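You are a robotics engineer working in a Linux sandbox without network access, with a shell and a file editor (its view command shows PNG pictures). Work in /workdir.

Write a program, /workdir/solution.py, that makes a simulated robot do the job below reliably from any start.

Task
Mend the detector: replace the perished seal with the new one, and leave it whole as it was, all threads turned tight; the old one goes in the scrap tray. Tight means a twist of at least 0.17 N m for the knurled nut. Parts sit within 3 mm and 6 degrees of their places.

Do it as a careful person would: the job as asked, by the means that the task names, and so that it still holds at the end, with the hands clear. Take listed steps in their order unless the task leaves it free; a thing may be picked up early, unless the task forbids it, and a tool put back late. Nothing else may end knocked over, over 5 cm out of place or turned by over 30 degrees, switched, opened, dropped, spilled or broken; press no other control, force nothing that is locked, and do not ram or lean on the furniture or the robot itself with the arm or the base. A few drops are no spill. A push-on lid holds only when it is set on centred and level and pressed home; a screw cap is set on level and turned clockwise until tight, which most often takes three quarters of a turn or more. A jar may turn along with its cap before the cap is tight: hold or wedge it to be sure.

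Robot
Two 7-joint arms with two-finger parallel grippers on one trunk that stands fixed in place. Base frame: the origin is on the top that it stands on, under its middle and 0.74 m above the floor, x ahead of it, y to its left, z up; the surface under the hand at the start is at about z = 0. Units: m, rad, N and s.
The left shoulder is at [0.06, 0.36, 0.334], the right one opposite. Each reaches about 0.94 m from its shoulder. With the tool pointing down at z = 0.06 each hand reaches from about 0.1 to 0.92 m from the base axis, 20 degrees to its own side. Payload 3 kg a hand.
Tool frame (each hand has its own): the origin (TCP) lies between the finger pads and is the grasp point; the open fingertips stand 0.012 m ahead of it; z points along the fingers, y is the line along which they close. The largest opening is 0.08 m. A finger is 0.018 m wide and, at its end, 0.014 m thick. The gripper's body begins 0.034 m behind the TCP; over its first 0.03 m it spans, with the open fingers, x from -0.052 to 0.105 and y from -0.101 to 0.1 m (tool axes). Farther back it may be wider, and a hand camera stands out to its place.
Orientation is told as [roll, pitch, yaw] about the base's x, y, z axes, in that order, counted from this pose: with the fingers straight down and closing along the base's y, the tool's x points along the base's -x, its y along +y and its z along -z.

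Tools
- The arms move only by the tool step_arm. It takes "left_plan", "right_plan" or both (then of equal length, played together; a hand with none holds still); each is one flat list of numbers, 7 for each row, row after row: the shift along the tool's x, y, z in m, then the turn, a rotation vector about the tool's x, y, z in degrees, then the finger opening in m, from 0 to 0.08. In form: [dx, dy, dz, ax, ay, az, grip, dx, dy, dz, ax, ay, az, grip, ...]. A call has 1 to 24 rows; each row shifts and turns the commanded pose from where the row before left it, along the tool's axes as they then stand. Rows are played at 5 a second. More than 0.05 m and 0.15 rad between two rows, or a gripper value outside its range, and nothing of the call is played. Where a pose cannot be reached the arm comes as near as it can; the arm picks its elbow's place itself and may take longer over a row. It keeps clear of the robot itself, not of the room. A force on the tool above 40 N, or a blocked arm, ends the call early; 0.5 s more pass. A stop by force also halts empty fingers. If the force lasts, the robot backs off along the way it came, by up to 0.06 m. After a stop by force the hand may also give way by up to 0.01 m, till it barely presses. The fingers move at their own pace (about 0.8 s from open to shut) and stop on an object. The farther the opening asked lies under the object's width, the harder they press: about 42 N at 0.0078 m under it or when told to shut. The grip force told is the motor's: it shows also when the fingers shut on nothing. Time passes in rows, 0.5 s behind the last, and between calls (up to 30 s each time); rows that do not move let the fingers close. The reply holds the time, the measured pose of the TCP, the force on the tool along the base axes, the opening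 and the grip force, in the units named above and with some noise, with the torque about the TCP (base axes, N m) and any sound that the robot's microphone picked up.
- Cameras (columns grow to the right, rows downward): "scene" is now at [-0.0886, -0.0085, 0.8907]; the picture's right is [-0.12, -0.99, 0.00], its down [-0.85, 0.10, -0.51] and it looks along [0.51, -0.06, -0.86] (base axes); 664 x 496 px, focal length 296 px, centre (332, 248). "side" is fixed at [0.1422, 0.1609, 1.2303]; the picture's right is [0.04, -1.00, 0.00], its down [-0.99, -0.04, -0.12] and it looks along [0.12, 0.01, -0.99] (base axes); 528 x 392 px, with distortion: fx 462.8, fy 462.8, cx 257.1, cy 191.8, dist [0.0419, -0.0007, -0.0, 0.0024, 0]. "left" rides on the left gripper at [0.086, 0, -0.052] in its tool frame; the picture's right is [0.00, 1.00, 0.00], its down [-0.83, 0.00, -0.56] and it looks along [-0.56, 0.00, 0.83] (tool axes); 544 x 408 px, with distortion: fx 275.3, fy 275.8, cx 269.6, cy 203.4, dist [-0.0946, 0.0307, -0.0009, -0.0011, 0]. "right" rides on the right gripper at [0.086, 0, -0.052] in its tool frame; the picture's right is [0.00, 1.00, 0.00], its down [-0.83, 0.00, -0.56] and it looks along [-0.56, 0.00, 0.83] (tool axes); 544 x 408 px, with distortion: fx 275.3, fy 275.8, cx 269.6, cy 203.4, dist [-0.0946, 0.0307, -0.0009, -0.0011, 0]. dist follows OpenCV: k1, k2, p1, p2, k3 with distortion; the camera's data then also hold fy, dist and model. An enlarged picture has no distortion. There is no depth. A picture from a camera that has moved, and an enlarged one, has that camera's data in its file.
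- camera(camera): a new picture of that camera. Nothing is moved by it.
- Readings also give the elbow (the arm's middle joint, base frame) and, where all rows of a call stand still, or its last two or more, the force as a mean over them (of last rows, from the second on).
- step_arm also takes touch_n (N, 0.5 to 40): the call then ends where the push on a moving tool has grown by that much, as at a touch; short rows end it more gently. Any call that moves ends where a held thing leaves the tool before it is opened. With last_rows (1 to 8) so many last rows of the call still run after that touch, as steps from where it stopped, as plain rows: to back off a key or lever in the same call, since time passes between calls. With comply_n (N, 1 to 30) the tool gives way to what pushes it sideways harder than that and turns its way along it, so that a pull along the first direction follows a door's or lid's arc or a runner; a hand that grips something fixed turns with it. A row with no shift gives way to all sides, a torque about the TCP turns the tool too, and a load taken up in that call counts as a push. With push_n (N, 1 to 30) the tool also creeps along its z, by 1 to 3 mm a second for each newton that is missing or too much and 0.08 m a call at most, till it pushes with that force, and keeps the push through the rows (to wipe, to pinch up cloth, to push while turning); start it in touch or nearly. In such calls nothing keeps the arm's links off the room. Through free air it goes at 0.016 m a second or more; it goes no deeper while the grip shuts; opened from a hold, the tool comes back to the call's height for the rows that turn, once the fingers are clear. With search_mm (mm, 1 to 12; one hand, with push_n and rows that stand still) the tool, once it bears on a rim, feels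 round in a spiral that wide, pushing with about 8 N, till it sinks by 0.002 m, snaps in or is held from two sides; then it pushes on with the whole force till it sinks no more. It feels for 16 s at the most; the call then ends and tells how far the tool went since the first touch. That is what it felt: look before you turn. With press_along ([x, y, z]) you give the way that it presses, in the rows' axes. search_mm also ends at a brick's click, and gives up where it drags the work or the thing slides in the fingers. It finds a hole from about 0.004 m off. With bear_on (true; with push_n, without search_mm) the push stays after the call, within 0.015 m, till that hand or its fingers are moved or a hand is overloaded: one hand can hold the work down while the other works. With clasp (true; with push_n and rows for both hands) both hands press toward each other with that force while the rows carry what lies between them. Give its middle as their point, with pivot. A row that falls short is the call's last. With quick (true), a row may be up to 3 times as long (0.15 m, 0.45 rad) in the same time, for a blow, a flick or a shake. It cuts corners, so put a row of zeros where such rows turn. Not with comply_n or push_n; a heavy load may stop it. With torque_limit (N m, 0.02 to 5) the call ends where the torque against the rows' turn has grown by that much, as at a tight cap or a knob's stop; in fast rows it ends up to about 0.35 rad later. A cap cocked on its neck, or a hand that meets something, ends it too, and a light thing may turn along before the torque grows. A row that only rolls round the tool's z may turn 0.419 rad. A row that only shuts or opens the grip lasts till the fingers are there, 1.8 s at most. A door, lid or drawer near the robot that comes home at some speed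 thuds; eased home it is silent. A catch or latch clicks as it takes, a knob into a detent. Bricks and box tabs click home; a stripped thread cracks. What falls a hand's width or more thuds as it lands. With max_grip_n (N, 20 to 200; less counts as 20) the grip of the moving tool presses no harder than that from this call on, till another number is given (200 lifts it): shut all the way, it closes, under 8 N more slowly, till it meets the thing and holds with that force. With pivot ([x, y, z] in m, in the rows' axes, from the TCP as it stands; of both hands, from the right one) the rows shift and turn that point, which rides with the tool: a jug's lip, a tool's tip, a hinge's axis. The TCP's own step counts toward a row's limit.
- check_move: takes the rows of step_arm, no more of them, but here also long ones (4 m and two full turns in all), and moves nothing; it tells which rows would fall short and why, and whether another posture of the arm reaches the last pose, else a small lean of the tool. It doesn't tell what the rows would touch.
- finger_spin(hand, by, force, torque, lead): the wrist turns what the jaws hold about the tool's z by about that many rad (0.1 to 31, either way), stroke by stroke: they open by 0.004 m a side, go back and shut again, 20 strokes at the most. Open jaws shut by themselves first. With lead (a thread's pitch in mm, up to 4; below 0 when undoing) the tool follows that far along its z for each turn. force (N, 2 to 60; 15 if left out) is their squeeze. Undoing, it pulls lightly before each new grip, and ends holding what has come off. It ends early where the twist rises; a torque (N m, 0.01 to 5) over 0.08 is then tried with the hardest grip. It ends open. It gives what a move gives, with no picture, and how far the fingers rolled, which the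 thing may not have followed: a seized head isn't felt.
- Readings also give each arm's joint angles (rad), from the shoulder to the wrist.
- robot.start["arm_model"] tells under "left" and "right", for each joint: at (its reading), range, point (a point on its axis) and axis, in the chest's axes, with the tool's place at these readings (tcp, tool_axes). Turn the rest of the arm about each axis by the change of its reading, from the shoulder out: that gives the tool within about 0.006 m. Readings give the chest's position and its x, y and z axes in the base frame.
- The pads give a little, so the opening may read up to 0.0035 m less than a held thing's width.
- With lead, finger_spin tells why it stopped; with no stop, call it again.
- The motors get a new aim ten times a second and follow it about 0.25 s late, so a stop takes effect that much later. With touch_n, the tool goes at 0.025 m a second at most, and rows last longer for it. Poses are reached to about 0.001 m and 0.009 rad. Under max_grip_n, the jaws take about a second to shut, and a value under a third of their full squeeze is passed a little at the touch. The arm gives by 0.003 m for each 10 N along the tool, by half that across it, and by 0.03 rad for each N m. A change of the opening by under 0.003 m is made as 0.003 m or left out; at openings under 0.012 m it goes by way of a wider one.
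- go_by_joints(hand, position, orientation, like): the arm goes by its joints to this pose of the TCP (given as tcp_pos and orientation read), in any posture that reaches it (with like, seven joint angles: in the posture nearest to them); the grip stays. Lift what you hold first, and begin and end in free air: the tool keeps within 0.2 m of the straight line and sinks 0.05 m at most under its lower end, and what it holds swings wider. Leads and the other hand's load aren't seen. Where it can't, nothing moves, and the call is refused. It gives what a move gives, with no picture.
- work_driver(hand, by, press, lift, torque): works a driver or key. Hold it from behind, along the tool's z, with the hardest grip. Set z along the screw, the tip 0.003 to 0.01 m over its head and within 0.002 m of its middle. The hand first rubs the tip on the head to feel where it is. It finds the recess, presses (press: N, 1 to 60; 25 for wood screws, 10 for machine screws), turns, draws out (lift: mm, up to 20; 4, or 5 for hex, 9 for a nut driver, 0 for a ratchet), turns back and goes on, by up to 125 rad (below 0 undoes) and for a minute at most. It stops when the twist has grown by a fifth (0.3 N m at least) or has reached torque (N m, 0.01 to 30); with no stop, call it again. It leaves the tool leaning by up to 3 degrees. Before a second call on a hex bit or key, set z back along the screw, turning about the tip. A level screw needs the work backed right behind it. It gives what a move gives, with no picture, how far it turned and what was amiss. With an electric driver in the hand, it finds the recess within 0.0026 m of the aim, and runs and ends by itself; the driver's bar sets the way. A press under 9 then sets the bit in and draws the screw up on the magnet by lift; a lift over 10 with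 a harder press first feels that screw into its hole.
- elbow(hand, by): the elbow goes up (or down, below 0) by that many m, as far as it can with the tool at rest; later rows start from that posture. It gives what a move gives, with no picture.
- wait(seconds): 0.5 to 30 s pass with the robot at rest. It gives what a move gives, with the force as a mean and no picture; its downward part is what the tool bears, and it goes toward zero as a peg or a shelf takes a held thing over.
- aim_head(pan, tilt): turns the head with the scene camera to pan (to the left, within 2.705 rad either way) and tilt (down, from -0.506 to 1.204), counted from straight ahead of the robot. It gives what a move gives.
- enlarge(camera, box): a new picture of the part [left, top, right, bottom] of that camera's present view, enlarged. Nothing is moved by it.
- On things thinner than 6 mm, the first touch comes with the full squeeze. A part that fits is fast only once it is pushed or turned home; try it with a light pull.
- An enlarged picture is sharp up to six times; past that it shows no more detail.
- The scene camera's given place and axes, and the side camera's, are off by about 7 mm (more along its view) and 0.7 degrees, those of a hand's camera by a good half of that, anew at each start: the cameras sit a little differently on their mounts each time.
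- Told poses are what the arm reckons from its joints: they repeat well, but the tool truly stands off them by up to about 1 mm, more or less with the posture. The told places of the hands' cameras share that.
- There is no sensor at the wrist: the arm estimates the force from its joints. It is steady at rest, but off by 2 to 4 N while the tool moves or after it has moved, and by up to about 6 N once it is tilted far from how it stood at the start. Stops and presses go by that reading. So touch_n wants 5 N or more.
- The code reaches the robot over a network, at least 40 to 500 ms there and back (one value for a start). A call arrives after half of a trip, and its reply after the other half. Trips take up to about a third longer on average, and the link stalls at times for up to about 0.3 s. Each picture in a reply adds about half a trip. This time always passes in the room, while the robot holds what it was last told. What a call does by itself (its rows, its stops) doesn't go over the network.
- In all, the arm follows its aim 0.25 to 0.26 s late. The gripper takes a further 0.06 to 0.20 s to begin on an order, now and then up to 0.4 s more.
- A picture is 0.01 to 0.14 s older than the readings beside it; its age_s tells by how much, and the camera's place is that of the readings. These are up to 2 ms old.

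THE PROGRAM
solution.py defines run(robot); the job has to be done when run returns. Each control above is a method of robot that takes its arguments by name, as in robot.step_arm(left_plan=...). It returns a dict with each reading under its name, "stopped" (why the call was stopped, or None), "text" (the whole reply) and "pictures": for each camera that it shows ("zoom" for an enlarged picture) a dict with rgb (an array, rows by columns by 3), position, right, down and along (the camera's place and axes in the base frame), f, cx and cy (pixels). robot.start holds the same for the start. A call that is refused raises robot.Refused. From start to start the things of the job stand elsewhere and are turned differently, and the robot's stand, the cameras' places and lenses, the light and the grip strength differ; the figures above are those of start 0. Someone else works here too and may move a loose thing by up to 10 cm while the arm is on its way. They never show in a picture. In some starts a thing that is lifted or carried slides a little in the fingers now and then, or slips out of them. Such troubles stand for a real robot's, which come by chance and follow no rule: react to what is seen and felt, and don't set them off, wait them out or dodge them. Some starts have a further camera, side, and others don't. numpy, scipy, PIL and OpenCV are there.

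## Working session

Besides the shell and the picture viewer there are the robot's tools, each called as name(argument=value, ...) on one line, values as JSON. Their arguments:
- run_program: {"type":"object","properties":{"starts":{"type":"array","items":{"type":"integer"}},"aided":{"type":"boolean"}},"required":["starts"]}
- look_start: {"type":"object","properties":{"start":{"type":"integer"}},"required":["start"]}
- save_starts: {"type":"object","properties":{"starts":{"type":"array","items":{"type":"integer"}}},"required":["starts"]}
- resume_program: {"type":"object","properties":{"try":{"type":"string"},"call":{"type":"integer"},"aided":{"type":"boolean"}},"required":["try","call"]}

Start 0 reads:
time_s: 0.0
left_tcp_pos: [0.4457, 0.2809, 0.4377]
left_orientation: [0.0, 0.0, 0.0]
left_force: [0.0, 0.0, 0.0]
left_moment: [0.0, 0.0, 0.0]
left_grip_width: 0.08
left_grip_force: 0.1
left_joint angles: [0.141, -0.525, 0.049, 2.318, 0.024, 1.351, 0.178]
left_elbow: [-0.0269, 0.3682, 0.6491]
right_tcp_pos: [0.5228, -0.0899, 0.3904]
right_orientation: [0.0, 0.0, 0.002]
right_force: [0.0, 0.0, 0.0]
right_moment: [0.0, 0.0, 0.0]
right_grip_width: 0.08
right_grip_force: 0.1
right_joint angles: [0.445, -0.073, 0.082, 2.002, 0.007, 1.213, 0.522]
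right_elbow: [0.11, -0.329, 0.6551]
chest position: [0.0, 0.0001, 0.3341]
chest axes: [[1.0, 0.0, 0.0], [0.0, 1.0, 0.0], [0.0, 0.0, 1.0]]
head pan, tilt: [-0.119, 1.03]
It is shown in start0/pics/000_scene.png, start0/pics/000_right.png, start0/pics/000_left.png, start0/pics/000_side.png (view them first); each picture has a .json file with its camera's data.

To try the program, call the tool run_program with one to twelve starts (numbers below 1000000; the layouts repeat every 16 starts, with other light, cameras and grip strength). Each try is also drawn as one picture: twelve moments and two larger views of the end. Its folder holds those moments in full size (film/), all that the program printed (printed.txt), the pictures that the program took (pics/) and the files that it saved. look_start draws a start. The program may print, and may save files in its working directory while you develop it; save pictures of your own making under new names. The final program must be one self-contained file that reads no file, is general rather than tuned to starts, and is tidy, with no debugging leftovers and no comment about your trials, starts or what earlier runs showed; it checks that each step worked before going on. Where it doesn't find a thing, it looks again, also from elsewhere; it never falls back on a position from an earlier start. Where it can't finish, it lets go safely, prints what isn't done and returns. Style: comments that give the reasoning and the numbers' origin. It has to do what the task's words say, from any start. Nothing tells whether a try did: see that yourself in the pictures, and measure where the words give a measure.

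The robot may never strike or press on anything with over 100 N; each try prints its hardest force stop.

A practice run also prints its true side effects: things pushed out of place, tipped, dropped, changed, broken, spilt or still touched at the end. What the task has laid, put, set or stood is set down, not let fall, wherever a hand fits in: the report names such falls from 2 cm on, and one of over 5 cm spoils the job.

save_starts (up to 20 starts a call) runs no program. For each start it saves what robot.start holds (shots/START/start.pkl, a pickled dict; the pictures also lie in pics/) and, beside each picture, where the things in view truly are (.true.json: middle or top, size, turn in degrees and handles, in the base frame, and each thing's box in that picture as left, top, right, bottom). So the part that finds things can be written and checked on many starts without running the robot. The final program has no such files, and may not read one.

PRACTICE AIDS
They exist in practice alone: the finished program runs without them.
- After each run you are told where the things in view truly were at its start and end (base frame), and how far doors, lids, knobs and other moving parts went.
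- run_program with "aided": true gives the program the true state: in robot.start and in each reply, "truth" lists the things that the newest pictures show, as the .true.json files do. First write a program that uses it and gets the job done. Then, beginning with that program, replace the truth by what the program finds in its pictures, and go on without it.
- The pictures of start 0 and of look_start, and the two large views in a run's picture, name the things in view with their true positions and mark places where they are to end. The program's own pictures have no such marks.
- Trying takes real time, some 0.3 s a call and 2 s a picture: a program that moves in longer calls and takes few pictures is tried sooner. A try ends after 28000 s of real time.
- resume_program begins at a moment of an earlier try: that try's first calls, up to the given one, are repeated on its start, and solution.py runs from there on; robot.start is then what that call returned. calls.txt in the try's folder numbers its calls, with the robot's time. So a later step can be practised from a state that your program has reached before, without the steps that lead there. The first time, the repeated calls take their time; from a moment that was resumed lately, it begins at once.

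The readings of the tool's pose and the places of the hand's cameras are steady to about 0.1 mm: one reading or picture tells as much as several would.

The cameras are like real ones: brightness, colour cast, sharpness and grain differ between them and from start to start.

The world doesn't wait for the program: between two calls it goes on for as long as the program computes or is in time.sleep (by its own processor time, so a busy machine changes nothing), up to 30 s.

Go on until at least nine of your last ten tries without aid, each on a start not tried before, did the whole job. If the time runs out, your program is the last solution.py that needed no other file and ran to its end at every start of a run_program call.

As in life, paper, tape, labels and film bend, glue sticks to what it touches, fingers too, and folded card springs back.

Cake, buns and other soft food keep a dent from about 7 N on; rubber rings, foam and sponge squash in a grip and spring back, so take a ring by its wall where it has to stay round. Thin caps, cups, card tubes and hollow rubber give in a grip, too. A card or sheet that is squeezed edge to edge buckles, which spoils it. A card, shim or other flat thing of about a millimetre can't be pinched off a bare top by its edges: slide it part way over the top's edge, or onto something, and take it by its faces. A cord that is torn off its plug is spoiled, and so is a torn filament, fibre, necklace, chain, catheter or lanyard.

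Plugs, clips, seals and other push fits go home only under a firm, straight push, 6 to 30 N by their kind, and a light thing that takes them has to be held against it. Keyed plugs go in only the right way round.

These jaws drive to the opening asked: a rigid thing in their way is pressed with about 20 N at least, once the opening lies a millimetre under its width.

```bash
cd /workdir; ls -laR . | head -50; cat start0/pics/*.json; nproc; free -g; python3 -V; pip list 2>/dev/null
```

```text
.:
total 16
drwxr-xr-x  4 agent agent 4096 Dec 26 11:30 .
drwxr-xr-x 22 root  root  4096 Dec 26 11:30 ..
drwxr-xr-x  2 agent agent 4096 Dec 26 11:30 pics
drwxr-xr-x  3 agent agent 4096 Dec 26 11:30 start0

./pics:
total 8
drwxr-xr-x 2 agent agent 4096 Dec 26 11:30 .
drwxr-xr-x 4 agent agent 4096 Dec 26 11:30 ..

./start0:
total 12
drwxr-xr-x 3 agent agent 4096 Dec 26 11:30 .
drwxr-xr-x 4 agent agent 4096 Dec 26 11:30 ..
drwxr-xr-x 2 agent agent 4096 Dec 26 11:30 pics

./start0/pics:
total 1244
drwxr-xr-x 2 agent agent   4096 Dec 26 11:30 .
drwxr-xr-x 3 agent agent   4096 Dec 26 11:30 ..
-rw-r--r-- 1 agent agent    272 Jan  1  1970 000_left.json
-rw-r--r-- 1 agent agent 248376 Jan  1  1970 000_left.png
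-rw-r--r-- 1 agent agent    275 Jan  1  1970 000_right.json
-rw-r--r-- 1 agent agent 243933 Jan  1  1970 000_right.png
-rw-r--r-- 1 agent agent    200 Jan  1  1970 000_scene.json
-rw-r--r-- 1 agent agent 450181 Jan  1  1970 000_scene.png
-rw-r--r-- 1 agent agent    272 Jan  1  1970 000_side.json
-rw-r--r-- 1 agent agent 302816 Jan  1  1970 000_side.png
{"position": [0.359, 0.2803, 0.4898], "right": [-0.0, 1.0, -0.001], "down": [0.8281, 0.0006, 0.5605], "along": [0.5605, -0.0008, -0.8281], "f": 275.3, "cx": 269.6, "cy": 203.4, "fy": 275.8, "dist": [-0.0946, 0.0307, -0.0009, -0.0011, 0], "model": "radial", "age_s": 0.033}{"position": [0.4361, -0.0888, 0.4427], "right": [-0.002, 1.0, -0.0015], "down": [0.828, 0.0025, 0.5608], "along": [0.5608, -0.0001, -0.828], "f": 275.3, "cx": 269.6, "cy": 203.4, "fy": 275.8, "dist": [-0.0946, 0.0307, -0.0009, -0.0011, 0], "model": "radial", "age_s": 0.024}{"position": [-0.0886, -0.0085, 0.8907], "right": [-0.1185, -0.9929, 0.0], "down": [-0.8513, 0.1016, -0.5148], "along": [0.5112, -0.061, -0.8573], "f": 295.5, "cx": 332.0, "cy": 248.0, "age_s": 0.028}{"position": [0.1422, 0.1609, 1.2303], "right": [0.045, -0.999, 0.0], "down": [-0.9913, -0.0447, -0.1236], "along": [0.1235, 0.0056, -0.9923], "f": 462.8, "cx": 257.1, "cy": 191.8, "fy": 462.8, "dist": [0.0419, -0.0007, -0.0, 0.0024, 0], "model": "radial", "age_s": 0.032}2
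               total        used        free      shared  buff/cache   available
Mem:               3           0           3           0           0           3
Swap:              0           0           0
Python 3.13.15
```

View /workdir/start0/pics/000_scene.png

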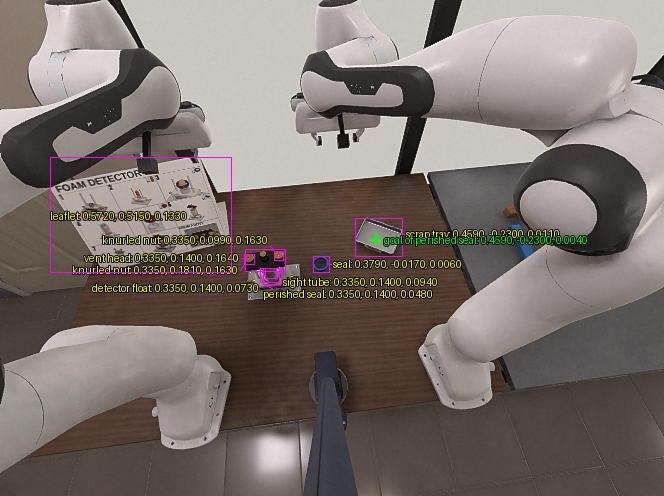

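View /workdir/start0/pics/000_right.png

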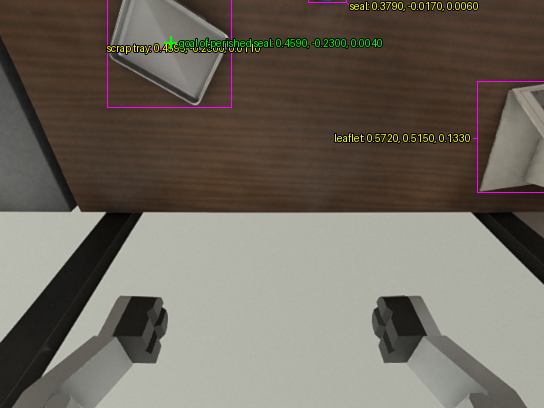

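View /workdir/start0/pics/000_left.png

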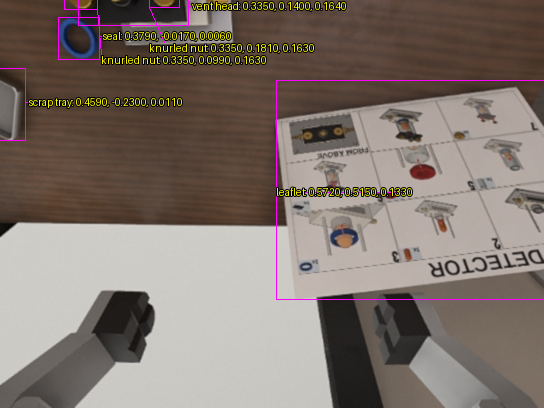

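View /workdir/start0/pics/000_side.png

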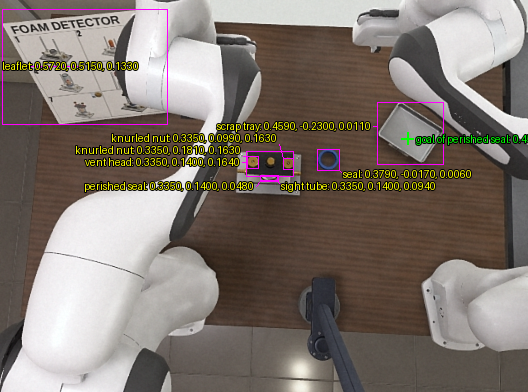

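save_starts(starts=[0,1,2,3,4,5,6,7,8,9,10,11,12,13,14,15])

```text
shots/0: start.pkl, pics/000_scene.true.json, pics/000_right.true.json, pics/000_left.true.json, pics/000_side.true.json
shots/1: start.pkl, pics/000_scene.true.json, pics/000_right.true.json, pics/000_left.true.json, pics/000_side.true.json
shots/2: start.pkl, pics/000_scene.true.json, pics/000_right.true.json, pics/000_left.true.json, pics/000_side.true.json
shots/3: start.pkl, pics/000_scene.true.json, pics/000_right.true.json, pics/000_left.true.json, pics/000_side.true.json
shots/4: start.pkl, pics/000_scene.true.json, pics/000_right.true.json, pics/000_left.true.json, pics/000_side.true.json
shots/5: start.pkl, pics/000_scene.true.json, pics/000_right.true.json, pics/000_left.true.json, pics/000_side.true.json
shots/6: start.pkl, pics/000_scene.true.json, pics/000_right.true.json, pics/000_left.true.json, pics/000_side.true.json
shots/7: start.pkl, pics/000_scene.true.json, pics/000_right.true.json, pics/000_left.true.json, pics/000_side.true.json
shots/8: start.pkl, pics/000_scene.true.json, pics/000_right.true.json, pics/000_left.true.json, pics/000_side.true.json
shots/9: start.pkl, pics/000_scene.true.json, pics/000_right.true.json, pics/000_left.true.json, pics/000_side.true.json
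shots/10: start.pkl, pics/000_scene.true.json, pics/000_right.true.json, pics/000_left.true.json, pics/000_side.true.json
shots/11: start.pkl, pics/000_scene.true.json, pics/000_right.true.json, pics/000_left.true.json, pics/000_side.true.json
shots/12: start.pkl, pics/000_scene.true.json, pics/000_right.true.json, pics/000_left.true.json, pics/000_side.true.json
shots/13: start.pkl, pics/000_scene.true.json, pics/000_right.true.json, pics/000_left.true.json, pics/000_side.true.json
shots/14: start.pkl, pics/000_scene.true.json, pics/000_right.true.json, pics/000_left.true.json, pics/000_side.true.json
shots/15: start.pkl, pics/000_scene.true.json, pics/000_right.true.json, pics/000_left.true.json, pics/000_side.true.json
```

```bash
cd /workdir; ls shots/0 shots/0/pics; cat shots/0/pics/000_scene.true.json; echo; python3 -c "
import pickle
d=pickle.load(open('shots/0/start.pkl','rb'))
for k,v in d.items():
    if k=='pictures':
        for c,p in v.items(): print(c,{a:(b if a!='rgb' else b.shape) for a,b in p.items()})
    else: print(k,repr(v))
"; python3 -c "
import numpy, scipy, cv2, PIL; print(numpy.__version__, scipy.__version__, cv2.__version__, PIL.__version__)
import importlib
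for m in ['matplotlib','sklearn','skimage','numba','torch']:
    try: importlib.import_module(m); print(m,'ok')
    except Exception as e: print(m,'no')
"
```

```text
shots/0:
pics
start.pkl

shots/0/pics:
000_left.json
000_left.png
000_left.true.json
000_right.json
000_right.png
000_right.true.json
000_scene.json
000_scene.png
000_scene.true.json
000_side.json
000_side.png
000_side.true.json
{"time_s": 0.0, "things": [{"name": "detector float", "centre": [0.335, 0.14, 0.073], "size": [0.03, 0.03, 0.062], "yaw": -90.0, "tilt": 0, "foot_top_z": [0.042, 0.104], "box": [265, 268, 276, 278]}, {"name": "seal", "centre": [0.379, -0.017, 0.006], "size": [0.054, 0.054, 0.012], "yaw": -127.0, "tilt": 0, "foot_top_z": [0.0, 0.012], "box": [313, 256, 329, 272]}, {"name": "sight tube", "centre": [0.335, 0.14, 0.094], "size": [0.05, 0.05, 0.08], "yaw": -90.0, "tilt": 0, "foot_top_z": [0.054, 0.134], "box": [260, 268, 279, 282]}, {"name": "vent head", "centre": [0.335, 0.14, 0.164], "size": [0.108, 0.052, 0.042], "yaw": -90.0, "tilt": 0, "foot_top_z": [0.143, 0.185], "box": [245, 249, 285, 271]}, {"name": "knurled nut", "centre": [0.335, 0.181, 0.163], "size": [0.025, 0.025, 0.016], "yaw": -90.0, "tilt": 0, "foot_top_z": [0.155, 0.171], "box": [244, 254, 254, 264]}, {"name": "knurled nut", "centre": [0.335, 0.099, 0.163], "size": [0.025, 0.025, 0.016], "yaw": -90.0, "tilt": 0, "foot_top_z": [0.155, 0.171], "box": [274, 251, 283, 260]}, {"name": "perished seal", "centre": [0.335, 0.14, 0.048], "size": [0.054, 0.054, 0.012], "yaw": -90.0, "tilt": 0, "foot_top_z": [0.042, 0.054], "box": [263, 268, 281, 284]}, {"name": "scrap tray", "top": [0.459, -0.23, 0.004], "size": [0.134, 0.104], "yaw": -122.0}, {"name": "scrap tray", "centre": [0.459, -0.23, 0.011], "size": [0.14, 0.11, 0.022], "yaw":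 -122.0, "tilt": 0, "foot_top_z": [0.0, 0.022], "box": [355, 218, 402, 256]}, {"name": "leaflet", "centre": [0.572, 0.515, 0.133], "size": [0.42, 0.193, 0.265], "yaw": -81.0, "tilt": 0, "foot_top_z": [0.0, 0.265], "box": [50, 157, 231, 272]}]}
stopped None
text 'time_s: 0.0\nleft_tcp_pos: [0.4457, 0.2809, 0.4377]\nleft_orientation: [0.0, 0.0, 0.0]\nleft_force: [0.0, 0.0, 0.0]\nleft_moment: [0.0, 0.0, 0.0]\nleft_grip_width: 0.08\nleft_grip_force: 0.1\nleft_joint angles: [0.141, -0.525, 0.049, 2.318, 0.024, 1.351, 0.178]\nleft_elbow: [-0.0269, 0.3682, 0.6491]\nright_tcp_pos: [0.5228, -0.0899, 0.3904]\nright_orientation: [0.0, 0.0, 0.002]\nright_force: [0.0, 0.0, 0.0]\nright_moment: [0.0, 0.0, 0.0]\nright_grip_width: 0.08\nright_grip_force: 0.1\nright_joint angles: [0.445, -0.073, 0.082, 2.002, 0.007, 1.213, 0.522]\nright_elbow: [0.11, -0.329, 0.6551]\nchest position: [0.0, 0.0001, 0.3341]\nchest axes: [[1.0, 0.0, 0.0], [0.0, 1.0, 0.0], [0.0, 0.0, 1.0]]\nhead pan, tilt: [-0.119, 1.03]'
time_s 0.0
left_tcp_pos [0.4457, 0.2809, 0.4377]
left_orientation [0.0, 0.0, 0.0]
left_force [0.0, 0.0, 0.0]
left_moment [0.0, 0.0, 0.0]
left_grip_width 0.08
left_grip_force 0.1
left_joint angles [0.141, -0.525, 0.049, 2.318, 0.024, 1.351, 0.178]
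left_elbow [-0.0269, 0.3682, 0.6491]
right_tcp_pos [0.5228, -0.0899, 0.3904]
right_orientation [0.0, 0.0, 0.002]
right_force [0.0, 0.0, 0.0]
right_moment [0.0, 0.0, 0.0]
right_grip_width 0.08
right_grip_force 0.1
right_joint angles [0.445, -0.073, 0.082, 2.002, 0.007, 1.213, 0.522]
right_elbow [0.11, -0.329, 0.6551]
chest position [0.0, 0.0001, 0.3341]
chest axes [[1.0, 0.0, 0.0], [0.0, 1.0, 0.0], [0.0, 0.0, 1.0]]
head pan, tilt [-0.119, 1.03]
scene {'position': array([-0.0886, -0.0085,  0.8907]), 'right': array([-0.1185, -0.9929,  0.    ]), 'down': array([-0.8513,  0.1016, -0.5148]), 'along': array([ 0.5112, -0.061 , -0.8573]), 'f': 295.5, 'cx': 332.0, 'cy': 248.0, 'age_s': 0.028, 'rgb': (496, 664, 3)}
right {'position': array([ 0.4361, -0.0888,  0.4427]), 'right': array([-0.002 ,  1.    , -0.0015]), 'down': array([0.828 , 0.0025, 0.5608]), 'along': array([ 5.608e-01, -1.000e-04, -8.280e-01]), 'f': 275.3, 'cx': 269.6, 'cy': 203.4, 'fy': 275.8, 'dist': array([-0.0946,  0.0307, -0.0009, -0.0011,  0.    ]), 'model': 'radial', 'age_s': 0.024, 'rgb': (408, 544, 3)}
left {'position': array([0.359 , 0.2803, 0.4898]), 'right': array([-0.   ,  1.   , -0.001]), 'down': array([8.281e-01, 6.000e-04, 5.605e-01]), 'along': array([ 5.605e-01, -8.000e-04, -8.281e-01]), 'f': 275.3, 'cx': 269.6, 'cy': 203.4, 'fy': 275.8, 'dist': array([-0.0946,  0.0307, -0.0009, -0.0011,  0.    ]), 'model': 'radial', 'age_s': 0.033, 'rgb': (408, 544, 3)}
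side {'position': array([0.1422, 0.1609, 1.2303]), 'right': array([ 0.045, -0.999,  0.   ]), 'down': array([-0.9913, -0.0447, -0.1236]), 'along': array([ 0.1235,  0.0056, -0.9923]), 'f': 462.8, 'cx': 257.1, 'cy': 191.8, 'fy': 462.8, 'dist': array([ 0.0419, -0.0007, -0.    ,  0.0024,  0.    ]), 'model': 'radial', 'age_s': 0.032, 'rgb': (392, 528, 3)}
arm_model {'left': {'at': [0.14085, -0.52552, 0.04957, 2.3171, 0.02531, 1.35036, 0.17802], 'range': [[-2.86234, 2.86234], [-1.72788, 1.72788], [-2.86234, 2.86234], [0.10472, 3.03687], [-2.86234, 2.86234], [-0.57596, 3.12414], [-3.64774, 2.07694]], 'point': [[0.06, 0.36, 0.0], [0.06, 0.36, 0.0], [-0.0969, 0.3823, 0.2734], [-0.0269, 0.3682, 0.3147], [0.3592, 0.2965, 0.3109], [0.3592, 0.2965, 0.3109], [0.4457, 0.2809, 0.2038]], 'axis': [[0.0, 0.0, -1.0], [0.1404, 0.9901, 0.0], [0.4966, -0.0704, -0.8651], [0.1828, 0.9828, 0.0249], [-0.9602, 0.173, 0.2195], [0.1773, 0.9842, 0.0002], [0.0007, -0.0003, 1.0]], 'slides': [False, False, False, False, False, False, False], 'tcp': [0.4457, 0.281, 0.1038], 'tool_axes': [[-1.0, 0.0003, 0.0007], [0.0003, 1.0, 0.0003], [-0.0007, 0.0003, -1.0]]}, 'right': {'at': [0.44436, -0.07278, 0.08151, 2.00224, 0.00628, 1.21248, 0.52168], 'range': [[-2.86234, 2.86234], [-1.72788, 1.72788], [-2.86234, 2.86234], [0.10472, 3.03687], [-2.86234, 2.86234], [-0.57596, 3.12414], [-3.64774, 2.07694]], 'point': [[0.06, -0.36, 0.0], [0.06, -0.36, 0.0], [0.0392, -0.3699, 0.3152], [0.1104, -0.3286, 0.3212], [0.4466, -0.1339, 0.2636], [0.4466, -0.1339, 0.2636], [0.5228, -0.09, 0.1566]], 'axis': [[0.0, 0.0, 1.0], [-0.4299, 0.9029, 0.0], [-0.0657, -0.0313, 0.9973], [-0.5018, 0.865, -0.0059], [0.811, 0.468, -0.3511], [-0.4999, 0.8661, 0.0], [-0.0003, -0.0002, -1.0]], 'slides': [False, False, False, False, False, False, False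], 'tcp': [0.5228, -0.09, 0.0566], 'tool_axes': [[-1.0, -0.0018, 0.0003], [-0.0018, 1.0, -0.0002], [-0.0003, -0.0002, -1.0]]}}
2.3.5 1.16.1 4.12.0 12.3.0
matplotlib no
sklearn no
skimage no
numba no
torch no
```

```bash
cd /workdir; cat > show_truth.py <<'E'
import json,pickle,glob,sys
for s in range(16):
    d=pickle.load(open(f'shots/{s}/start.pkl','rb'))
    print('==',s,d['left_tcp_pos'],d['left_orientation'],d['right_tcp_pos'],d['right_orientation'],d['head pan, tilt'],d['chest position'],list(d['pictures']), d['pictures']['scene']['position'],d['pictures']['scene']['f'],d['pictures']['left']['f'],d['pictures']['left']['rgb'].shape,d['pictures']['scene']['rgb'].shape)
    seen=set()
    for f in glob.glob(f'shots/{s}/pics/*.true.json'):
        for t in json.load(open(f))['things']:
            k=(t['name'],tuple(t.get('centre',t.get('top'))))
            if k in seen: continue
            seen.add(k)
            print('   ',t['name'],t.get('centre',t.get('top')),t['size'],t['yaw'],t.get('foot_top_z'))
E
python3 show_truth.py
python3 -c "
from PIL import Image
ims=[Image.open(f'shots/{s}/pics/000_scene.png') for s in range(16)]
for k in range(4):
    W=Image.new('RGB',(664*2,496*2))
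    for i in range(4): W.paste(ims[k*4+i],((i%2)*664,(i//2)*496))
    W.save(f'/tmp/m{k}.png')
"
```

```text
== 0 [0.4457, 0.2809, 0.4377] [0.0, 0.0, 0.0] [0.5228, -0.0899, 0.3904] [0.0, 0.0, 0.002] [-0.119, 1.03] [0.0, 0.0001, 0.3341] ['scene', 'right', 'left', 'side'] [-0.0886 -0.0085  0.8907] 295.5 275.3 (408, 544, 3) (496, 664, 3)
    detector float [0.335, 0.14, 0.073] [0.03, 0.03, 0.062] -90.0 [0.042, 0.104]
    seal [0.379, -0.017, 0.006] [0.054, 0.054, 0.012] -127.0 [0.0, 0.012]
    sight tube [0.335, 0.14, 0.094] [0.05, 0.05, 0.08] -90.0 [0.054, 0.134]
    vent head [0.335, 0.14, 0.164] [0.108, 0.052, 0.042] -90.0 [0.143, 0.185]
    knurled nut [0.335, 0.181, 0.163] [0.025, 0.025, 0.016] -90.0 [0.155, 0.171]
    knurled nut [0.335, 0.099, 0.163] [0.025, 0.025, 0.016] -90.0 [0.155, 0.171]
    perished seal [0.335, 0.14, 0.048] [0.054, 0.054, 0.012] -90.0 [0.042, 0.054]
    scrap tray [0.459, -0.23, 0.004] [0.134, 0.104] -122.0 None
    scrap tray [0.459, -0.23, 0.011] [0.14, 0.11, 0.022] -122.0 [0.0, 0.022]
    leaflet [0.572, 0.515, 0.133] [0.42, 0.193, 0.265] -81.0 [0.0, 0.265]
== 1 [0.4189, 0.3557, 0.3561] [0.0, 0.002, 0.0] [0.5528, -0.0907, 0.3382] [0.0, 0.0, 0.0] [-0.232, 1.175] [0.0, 0.0001, 0.3339] ['scene', 'right', 'left', 'side'] [-0.1008 -0.014   0.8811] 315.1 275.3 (408, 544, 3) (496, 664, 3)
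    detector float [0.235, 0.14, 0.073] [0.03, 0.03, 0.062] -90.0 [0.042, 0.104]
    seal [0.188, -0.008, 0.006] [0.054, 0.054, 0.012] 86.0 [0.0, 0.012]
    sight tube [0.235, 0.14, 0.094] [0.05, 0.05, 0.08] -90.0 [0.054, 0.134]
    vent head [0.235, 0.14, 0.164] [0.108, 0.052, 0.042] -90.0 [0.143, 0.185]
    knurled nut [0.235, 0.181, 0.163] [0.025, 0.025, 0.016] -90.0 [0.155, 0.171]
    knurled nut [0.235, 0.099, 0.163] [0.025, 0.025, 0.016] -90.0 [0.155, 0.171]
    perished seal [0.235, 0.14, 0.048] [0.054, 0.054, 0.012] -90.0 [0.042, 0.054]
    scrap tray [0.252, -0.234, 0.004] [0.134, 0.104] -127.0 None
    leaflet [0.501, 0.371, 0.133] [0.42, 0.193, 0.265] -82.0 [0.0, 0.265]
== 2 [0.3637, 0.5646, 0.4199] [0.002, 0.0, 0.0] [0.5602, 0.1137, 0.3471] [0.002, -0.002, 0.002] [-0.122, 1.108] [0.0, -0.0001, 0.334] ['scene', 'right', 'left', 'side'] [-0.0944 -0.0081  0.8852] 265.7 275.3 (408, 544, 3) (496, 664, 3)
    seal [0.247, 0.027, 0.006] [0.054, 0.054, 0.012] -32.0 [0.0, 0.012]
    sight tube [0.185, 0.19, 0.094] [0.05, 0.05, 0.08] -90.0 [0.054, 0.134]
    vent head [0.185, 0.19, 0.164] [0.108, 0.052, 0.042] -90.0 [0.143, 0.185]
    knurled nut [0.185, 0.231, 0.163] [0.025, 0.025, 0.016] -90.0 [0.155, 0.171]
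    knurled nut [0.185, 0.149, 0.163] [0.025, 0.025, 0.016] -90.0 [0.155, 0.171]
    perished seal [0.185, 0.19, 0.048] [0.054, 0.054, 0.012] -90.0 [0.042, 0.054]
    scrap tray [0.235, -0.208, 0.004] [0.134, 0.104] -103.0 None
    leaflet [0.391, 0.514, 0.133] [0.42, 0.193, 0.265] -89.0 [0.0, 0.265]
== 3 [0.4459, 0.2848, 0.38] [0.0, 0.002, 0.003] [0.5059, -0.1271, 0.3978] [0.0, 0.0, 0.0] [-0.124, 1.155] [-0.0003, 0.0, 0.334] ['scene', 'right', 'left', 'side'] [-0.0961 -0.008   0.878 ] 308.0 275.3 (408, 544, 3) (496, 664, 3)
    detector float [0.335, 0.14, 0.073] [0.03, 0.03, 0.062] -90.0 [0.042, 0.104]
    seal [0.186, -0.046, 0.006] [0.054, 0.054, 0.012] -38.0 [0.0, 0.012]
    sight tube [0.335, 0.14, 0.094] [0.05, 0.05, 0.08] -90.0 [0.054, 0.134]
    vent head [0.335, 0.14, 0.164] [0.108, 0.052, 0.042] -90.0 [0.143, 0.185]
    knurled nut [0.335, 0.181, 0.163] [0.025, 0.025, 0.016] -90.0 [0.155, 0.171]
    knurled nut [0.335, 0.099, 0.163] [0.025, 0.025, 0.016] -90.0 [0.155, 0.171]
    perished seal [0.335, 0.14, 0.048] [0.054, 0.054, 0.012] -90.0 [0.042, 0.054]
    scrap tray [0.31, -0.226, 0.004] [0.134, 0.104] -92.0 None
    leaflet [0.506, 0.461, 0.133] [0.42, 0.193, 0.265] -102.0 [0.0, 0.265]
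    scrap tray [0.31, -0.226, 0.011] [0.14, 0.11, 0.022] -92.0 [0.0, 0.022]
== 4 [0.4172, 0.3841, 0.3462] [0.0, 0.0, 0.002] [0.6015, -0.0338, 0.3609] [0.0, 0.0, 0.002] [-0.038, 1.105] [0.0, -0.0001, 0.334] ['scene', 'right', 'left', 'side'] [-0.0936 -0.0025  0.8856] 249.9 275.3 (408, 544, 3) (496, 664, 3)
    detector float [0.335, 0.14, 0.073] [0.03, 0.03, 0.062] -90.0 [0.042, 0.104]
    seal [0.223, -0.002, 0.006] [0.054, 0.054, 0.012] 125.0 [0.0, 0.012]
    sight tube [0.335, 0.14, 0.094] [0.05, 0.05, 0.08] -90.0 [0.054, 0.134]
    vent head [0.335, 0.14, 0.164] [0.108, 0.052, 0.042] -90.0 [0.143, 0.185]
    knurled nut [0.335, 0.181, 0.163] [0.025, 0.025, 0.016] -90.0 [0.155, 0.171]
    knurled nut [0.335, 0.099, 0.163] [0.025, 0.025, 0.016] -90.0 [0.155, 0.171]
    perished seal [0.335, 0.14, 0.048] [0.054, 0.054, 0.012] -90.0 [0.042, 0.054]
    scrap tray [0.459, -0.102, 0.004] [0.134, 0.104] -64.0 None
    leaflet [0.561, 0.325, 0.133] [0.42, 0.193, 0.265] -74.0 [0.0, 0.265]
    scrap tray [0.459, -0.102, 0.011] [0.14, 0.11, 0.022] -64.0 [0.0, 0.022]
== 5 [0.3878, 0.3494, 0.388] [-0.004, 0.0, 0.0] [0.5526, -0.0121, 0.3459] [0.0, 0.0, 0.0] [0.105, 1.07] [-0.0001, -0.0, 0.334] ['scene', 'right', 'left', 'side'] [-0.0913  0.0072  0.8879] 272.4 275.3 (408, 544, 3) (496, 664, 3)
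    detector float [0.335, 0.14, 0.073] [0.03, 0.03, 0.062] -90.0 [0.042, 0.104]
    seal [0.201, 0.096, 0.006] [0.054, 0.054, 0.012] -109.0 [0.0, 0.012]
    sight tube [0.335, 0.14, 0.094] [0.05, 0.05, 0.08] -90.0 [0.054, 0.134]
    vent head [0.335, 0.14, 0.164] [0.108, 0.052, 0.042] -90.0 [0.143, 0.185]
    knurled nut [0.335, 0.181, 0.163] [0.025, 0.025, 0.016] -90.0 [0.155, 0.171]
    knurled nut [0.335, 0.099, 0.163] [0.025, 0.025, 0.016] -90.0 [0.155, 0.171]
    perished seal [0.335, 0.14, 0.048] [0.054, 0.054, 0.012] -90.0 [0.042, 0.054]
    scrap tray [0.238, -0.081, 0.004] [0.134, 0.104] -129.0 None
    leaflet [0.543, 0.429, 0.133] [0.42, 0.193, 0.265] -90.0 [0.0, 0.265]
== 6 [0.4848, 0.4177, 0.3683] [0.0, 0.0, 0.0] [0.5946, -0.1352, 0.3688] [0.0, 0.0, -0.002] [0.005, 1.065] [-0.0002, -0.0001, 0.334] ['scene', 'right', 'left', 'side'] [-9.050e-02  4.000e-04  8.883e-01] 302.5 275.3 (408, 544, 3) (496, 664, 3)
    detector float [0.335, 0.14, 0.073] [0.03, 0.03, 0.062] -90.0 [0.042, 0.104]
    seal [0.353, -0.003, 0.006] [0.054, 0.054, 0.012] -176.0 [0.0, 0.012]
    sight tube [0.335, 0.14, 0.094] [0.05, 0.05, 0.08] -90.0 [0.054, 0.134]
    vent head [0.335, 0.14, 0.164] [0.108, 0.052, 0.042] -90.0 [0.143, 0.185]
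    knurled nut [0.335, 0.181, 0.163] [0.025, 0.025, 0.016] -90.0 [0.155, 0.171]
    knurled nut [0.335, 0.099, 0.163] [0.025, 0.025, 0.016] -90.0 [0.155, 0.171]
    perished seal [0.335, 0.14, 0.048] [0.054, 0.054, 0.012] -90.0 [0.042, 0.054]
    scrap tray [0.398, -0.196, 0.004] [0.134, 0.104] -112.0 None
    leaflet [0.502, 0.358, 0.133] [0.42, 0.193, 0.265] -83.0 [0.0, 0.265]
    scrap tray [0.398, -0.196, 0.011] [0.14, 0.11, 0.022] -112.0 [0.0, 0.022]
== 7 [0.5419, 0.4037, 0.3633] [0.0, 0.0, 0.002] [0.6287, -0.1555, 0.3808] [0.0, 0.0, -0.002] [-0.014, 1.016] [-0.0, 0.0001, 0.3339] ['scene', 'right', 'left', 'side'] [-0.0871 -0.0011  0.8917] 296.6 275.3 (408, 544, 3) (496, 664, 3)
    detector float [0.235, 0.09, 0.073] [0.03, 0.03, 0.062] -90.0 [0.042, 0.104]
    seal [0.319, 0.058, 0.006] [0.054, 0.054, 0.012] 2.0 [0.0, 0.012]
    sight tube [0.235, 0.09, 0.094] [0.05, 0.05, 0.08] -90.0 [0.054, 0.134]
    vent head [0.235, 0.09, 0.164] [0.108, 0.052, 0.042] -90.0 [0.143, 0.185]
    knurled nut [0.235, 0.131, 0.163] [0.025, 0.025, 0.016] -90.0 [0.155, 0.171]
    knurled nut [0.235, 0.049, 0.163] [0.025, 0.025, 0.016] -90.0 [0.155, 0.171]
    perished seal [0.235, 0.09, 0.048] [0.054, 0.054, 0.012] -90.0 [0.042, 0.054]
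    scrap tray [0.356, -0.121, 0.004] [0.134, 0.104] 94.0 None
    leaflet [0.468, 0.362, 0.133] [0.42, 0.193, 0.265] -89.0 [0.0, 0.265]
== 8 [0.4576, 0.4445, 0.4168] [0.0, -0.002, -0.002] [0.5356, 0.0419, 0.3866] [0.0, 0.0, 0.0] [-0.106, 1.164] [0.0001, 0.0, 0.3339] ['scene', 'right', 'left', 'side'] [-0.0986 -0.0066  0.8817] 288.2 275.3 (408, 544, 3) (496, 664, 3)
    detector float [0.285, 0.19, 0.073] [0.03, 0.03, 0.062] -90.0 [0.042, 0.104]
    seal [0.359, -0.008, 0.006] [0.054, 0.054, 0.012] -118.0 [0.0, 0.012]
    sight tube [0.285, 0.19, 0.094] [0.05, 0.05, 0.08] -90.0 [0.054, 0.134]
    vent head [0.285, 0.19, 0.164] [0.108, 0.052, 0.042] -90.0 [0.143, 0.185]
    knurled nut [0.285, 0.231, 0.163] [0.025, 0.025, 0.016] -90.0 [0.155, 0.171]
    knurled nut [0.285, 0.149, 0.163] [0.025, 0.025, 0.016] -90.0 [0.155, 0.171]
    perished seal [0.285, 0.19, 0.048] [0.054, 0.054, 0.012] -90.0 [0.042, 0.054]
    scrap tray [0.211, -0.176, 0.004] [0.134, 0.104] -86.0 None
    leaflet [0.54, 0.567, 0.133] [0.42, 0.193, 0.265] -84.0 [0.0, 0.265]
== 9 [0.3864, 0.5495, 0.4115] [0.0, 0.0, 0.0] [0.4773, 0.0863, 0.3506] [0.002, 0.002, -0.002] [-0.19, 1.25] [-0.0001, 0.0, 0.3339] ['scene', 'right', 'left', 'side'] [-0.1064 -0.0103  0.8767] 287.3 275.3 (408, 544, 3) (496, 664, 3)
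    seal [0.167, -0.024, 0.006] [0.054, 0.054, 0.012] -51.0 [0.0, 0.012]
    sight tube [0.135, 0.14, 0.094] [0.05, 0.05, 0.08] -90.0 [0.054, 0.134]
    vent head [0.135, 0.14, 0.164] [0.108, 0.052, 0.042] -90.0 [0.143, 0.185]
    knurled nut [0.135, 0.181, 0.163] [0.025, 0.025, 0.016] -90.0 [0.155, 0.171]
    knurled nut [0.135, 0.099, 0.163] [0.025, 0.025, 0.016] -90.0 [0.155, 0.171]
    perished seal [0.135, 0.14, 0.048] [0.054, 0.054, 0.012] -90.0 [0.042, 0.054]
    scrap tray [0.166, -0.179, 0.004] [0.134, 0.104] -68.0 None
    leaflet [0.364, 0.443, 0.133] [0.42, 0.193, 0.265] -107.0 [0.0, 0.265]
== 10 [0.4852, 0.3114, 0.3583] [0.0, 0.002, -0.002] [0.5518, -0.1136, 0.4193] [0.0, 0.0, 0.0] [-0.164, 1.051] [0.0001, -0.0001, 0.3339] ['scene', 'right', 'left', 'side'] [-0.0905 -0.0115  0.8893] 260.3 275.3 (408, 544, 3) (496, 664, 3)
    detector float [0.335, 0.14, 0.073] [0.03, 0.03, 0.062] -90.0 [0.042, 0.104]
    seal [0.436, 0.147, 0.006] [0.054, 0.054, 0.012] -113.0 [0.0, 0.012]
    sight tube [0.335, 0.14, 0.094] [0.05, 0.05, 0.08] -90.0 [0.054, 0.134]
    vent head [0.335, 0.14, 0.164] [0.108, 0.052, 0.042] -90.0 [0.143, 0.185]
    knurled nut [0.335, 0.181, 0.163] [0.025, 0.025, 0.016] -90.0 [0.155, 0.171]
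    knurled nut [0.335, 0.099, 0.163] [0.025, 0.025, 0.016] -90.0 [0.155, 0.171]
    perished seal [0.335, 0.14, 0.048] [0.054, 0.054, 0.012] -90.0 [0.042, 0.054]
    scrap tray [0.394, -0.249, 0.004] [0.134, 0.104] -51.0 None
    leaflet [0.606, 0.392, 0.133] [0.42, 0.193, 0.265] -94.0 [0.0, 0.265]
== 11 [0.4246, 0.4625, 0.4411] [0.0, 0.0, 0.002] [0.4838, -0.0358, 0.4352] [0.002, -0.002, 0.0] [-0.005, 1.129] [0.0, 0.0001, 0.3341] ['scene', 'right', 'left', 'side'] [-9.550e-02 -4.000e-04  8.839e-01] 310.0 275.3 (408, 544, 3) (496, 664, 3)
    detector float [0.285, 0.19, 0.073] [0.03, 0.03, 0.062] -90.0 [0.042, 0.104]
    seal [0.31, 0.002, 0.006] [0.054, 0.054, 0.012] 46.0 [0.0, 0.012]
    sight tube [0.285, 0.19, 0.094] [0.05, 0.05, 0.08] -90.0 [0.054, 0.134]
    vent head [0.285, 0.19, 0.164] [0.108, 0.052, 0.042] -90.0 [0.143, 0.185]
    knurled nut [0.285, 0.231, 0.163] [0.025, 0.025, 0.016] -90.0 [0.155, 0.171]
    knurled nut [0.285, 0.149, 0.163] [0.025, 0.025, 0.016] -90.0 [0.155, 0.171]
    perished seal [0.285, 0.19, 0.048] [0.054, 0.054, 0.012] -90.0 [0.042, 0.054]
    scrap tray [0.302, -0.198, 0.004] [0.134, 0.104] -58.0 None
    leaflet [0.5, 0.508, 0.133] [0.42, 0.193, 0.265] -101.0 [0.0, 0.265]
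== 12 [0.4892, 0.3393, 0.4078] [0.0, 0.0, 0.0] [0.4804, -0.0727, 0.415] [0.0, 0.0, 0.0] [0.012, 1.131] [0.0, 0.0, 0.3341] ['scene', 'right', 'left', 'side'] [-9.550e-02  8.000e-04  8.838e-01] 280.1 275.3 (408, 544, 3) (496, 664, 3)
    detector float [0.335, 0.14, 0.073] [0.03, 0.03, 0.062] -90.0 [0.042, 0.104]
    seal [0.255, -0.049, 0.006] [0.054, 0.054, 0.012] 125.0 [0.0, 0.012]
    sight tube [0.335, 0.14, 0.094] [0.05, 0.05, 0.08] -90.0 [0.054, 0.134]
    vent head [0.335, 0.14, 0.164] [0.108, 0.052, 0.042] -90.0 [0.143, 0.185]
    knurled nut [0.335, 0.181, 0.163] [0.025, 0.025, 0.016] -90.0 [0.155, 0.171]
    knurled nut [0.335, 0.099, 0.163] [0.025, 0.025, 0.016] -90.0 [0.155, 0.171]
    perished seal [0.335, 0.14, 0.048] [0.054, 0.054, 0.012] -90.0 [0.042, 0.054]
    scrap tray [0.247, -0.201, 0.004] [0.134, 0.104] -54.0 None
    leaflet [0.599, 0.376, 0.133] [0.42, 0.193, 0.265] -95.0 [0.0, 0.265]
== 13 [0.5406, 0.3988, 0.3914] [0.0, 0.0, 0.0] [0.4936, -0.1603, 0.3656] [0.002, 0.0, -0.002] [-0.147, 1.22] [0.0001, 0.0001, 0.3339] ['scene', 'right', 'left', 'side'] [-0.1035 -0.0083  0.8784] 334.5 275.3 (408, 544, 3) (496, 664, 3)
    seal [0.299, -0.037, 0.006] [0.054, 0.054, 0.012] -156.0 [0.0, 0.012]
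    sight tube [0.265, 0.074, 0.094] [0.05, 0.05, 0.08] -135.0 [0.054, 0.134]
    vent head [0.265, 0.074, 0.164] [0.108, 0.052, 0.042] -135.0 [0.143, 0.185]
    knurled nut [0.294, 0.103, 0.163] [0.025, 0.025, 0.016] -135.0 [0.155, 0.171]
    knurled nut [0.236, 0.045, 0.163] [0.025, 0.025, 0.016] -135.0 [0.155, 0.171]
    perished seal [0.265, 0.074, 0.048] [0.054, 0.054, 0.012] -135.0 [0.042, 0.054]
    scrap tray [0.138, -0.086, 0.004] [0.134, 0.104] -148.0 None
    leaflet [0.614, 0.026, 0.133] [0.42, 0.193, 0.265] -135.0 [0.0, 0.265]
== 14 [0.4202, 0.5242, 0.3653] [0.0, 0.002, 0.002] [0.4853, 0.0121, 0.3928] [-0.002, 0.0, 0.002] [-0.23, 1.094] [0.0002, -0.0002, 0.334] ['scene', 'right', 'left', 'side'] [-0.0945 -0.0154  0.8862] 253.5 275.3 (408, 544, 3) (496, 664, 3)
    detector float [0.185, 0.19, 0.073] [0.03, 0.03, 0.062] -90.0 [0.042, 0.104]
    seal [0.288, 0.078, 0.006] [0.054, 0.054, 0.012] 22.0 [0.0, 0.012]
    sight tube [0.185, 0.19, 0.094] [0.05, 0.05, 0.08] -90.0 [0.054, 0.134]
    vent head [0.185, 0.19, 0.164] [0.108, 0.052, 0.042] -90.0 [0.143, 0.185]
    knurled nut [0.185, 0.231, 0.163] [0.025, 0.025, 0.016] -90.0 [0.155, 0.171]
    knurled nut [0.185, 0.149, 0.163] [0.025, 0.025, 0.016] -90.0 [0.155, 0.171]
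    perished seal [0.185, 0.19, 0.048] [0.054, 0.054, 0.012] -90.0 [0.042, 0.054]
    scrap tray [0.161, -0.17, 0.004] [0.134, 0.104] -126.0 None
    leaflet [0.448, 0.422, 0.133] [0.42, 0.193, 0.265] -81.0 [0.0, 0.265]
== 15 [0.4289, 0.3068, 0.4131] [0.0, 0.0, 0.0] [0.4821, -0.0561, 0.3662] [0.0, 0.0, 0.0] [-0.225, 1.143] [0.0, 0.0001, 0.3339] ['scene', 'right', 'left', 'side'] [-0.0981 -0.0143  0.8831] 280.8 275.3 (408, 544, 3) (496, 664, 3)
    detector float [0.335, 0.14, 0.073] [0.03, 0.03, 0.062] -90.0 [0.042, 0.104]
    seal [0.139, 0.008, 0.006] [0.054, 0.054, 0.012] -134.0 [0.0, 0.012]
    sight tube [0.335, 0.14, 0.094] [0.05, 0.05, 0.08] -90.0 [0.054, 0.134]
    vent head [0.335, 0.14, 0.164] [0.108, 0.052, 0.042] -90.0 [0.143, 0.185]
    knurled nut [0.335, 0.181, 0.163] [0.025, 0.025, 0.016] -90.0 [0.155, 0.171]
    knurled nut [0.335, 0.099, 0.163] [0.025, 0.025, 0.016] -90.0 [0.155, 0.171]
    perished seal [0.335, 0.14, 0.048] [0.054, 0.054, 0.012] -90.0 [0.042, 0.054]
    scrap tray [0.291, -0.192, 0.004] [0.134, 0.104] -57.0 None
    leaflet [0.507, 0.492, 0.133] [0.42, 0.193, 0.265] -72.0 [0.0, 0.265]
    scrap tray [0.291, -0.192, 0.011] [0.14, 0.11, 0.022] -57.0 [0.0, 0.022]
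```

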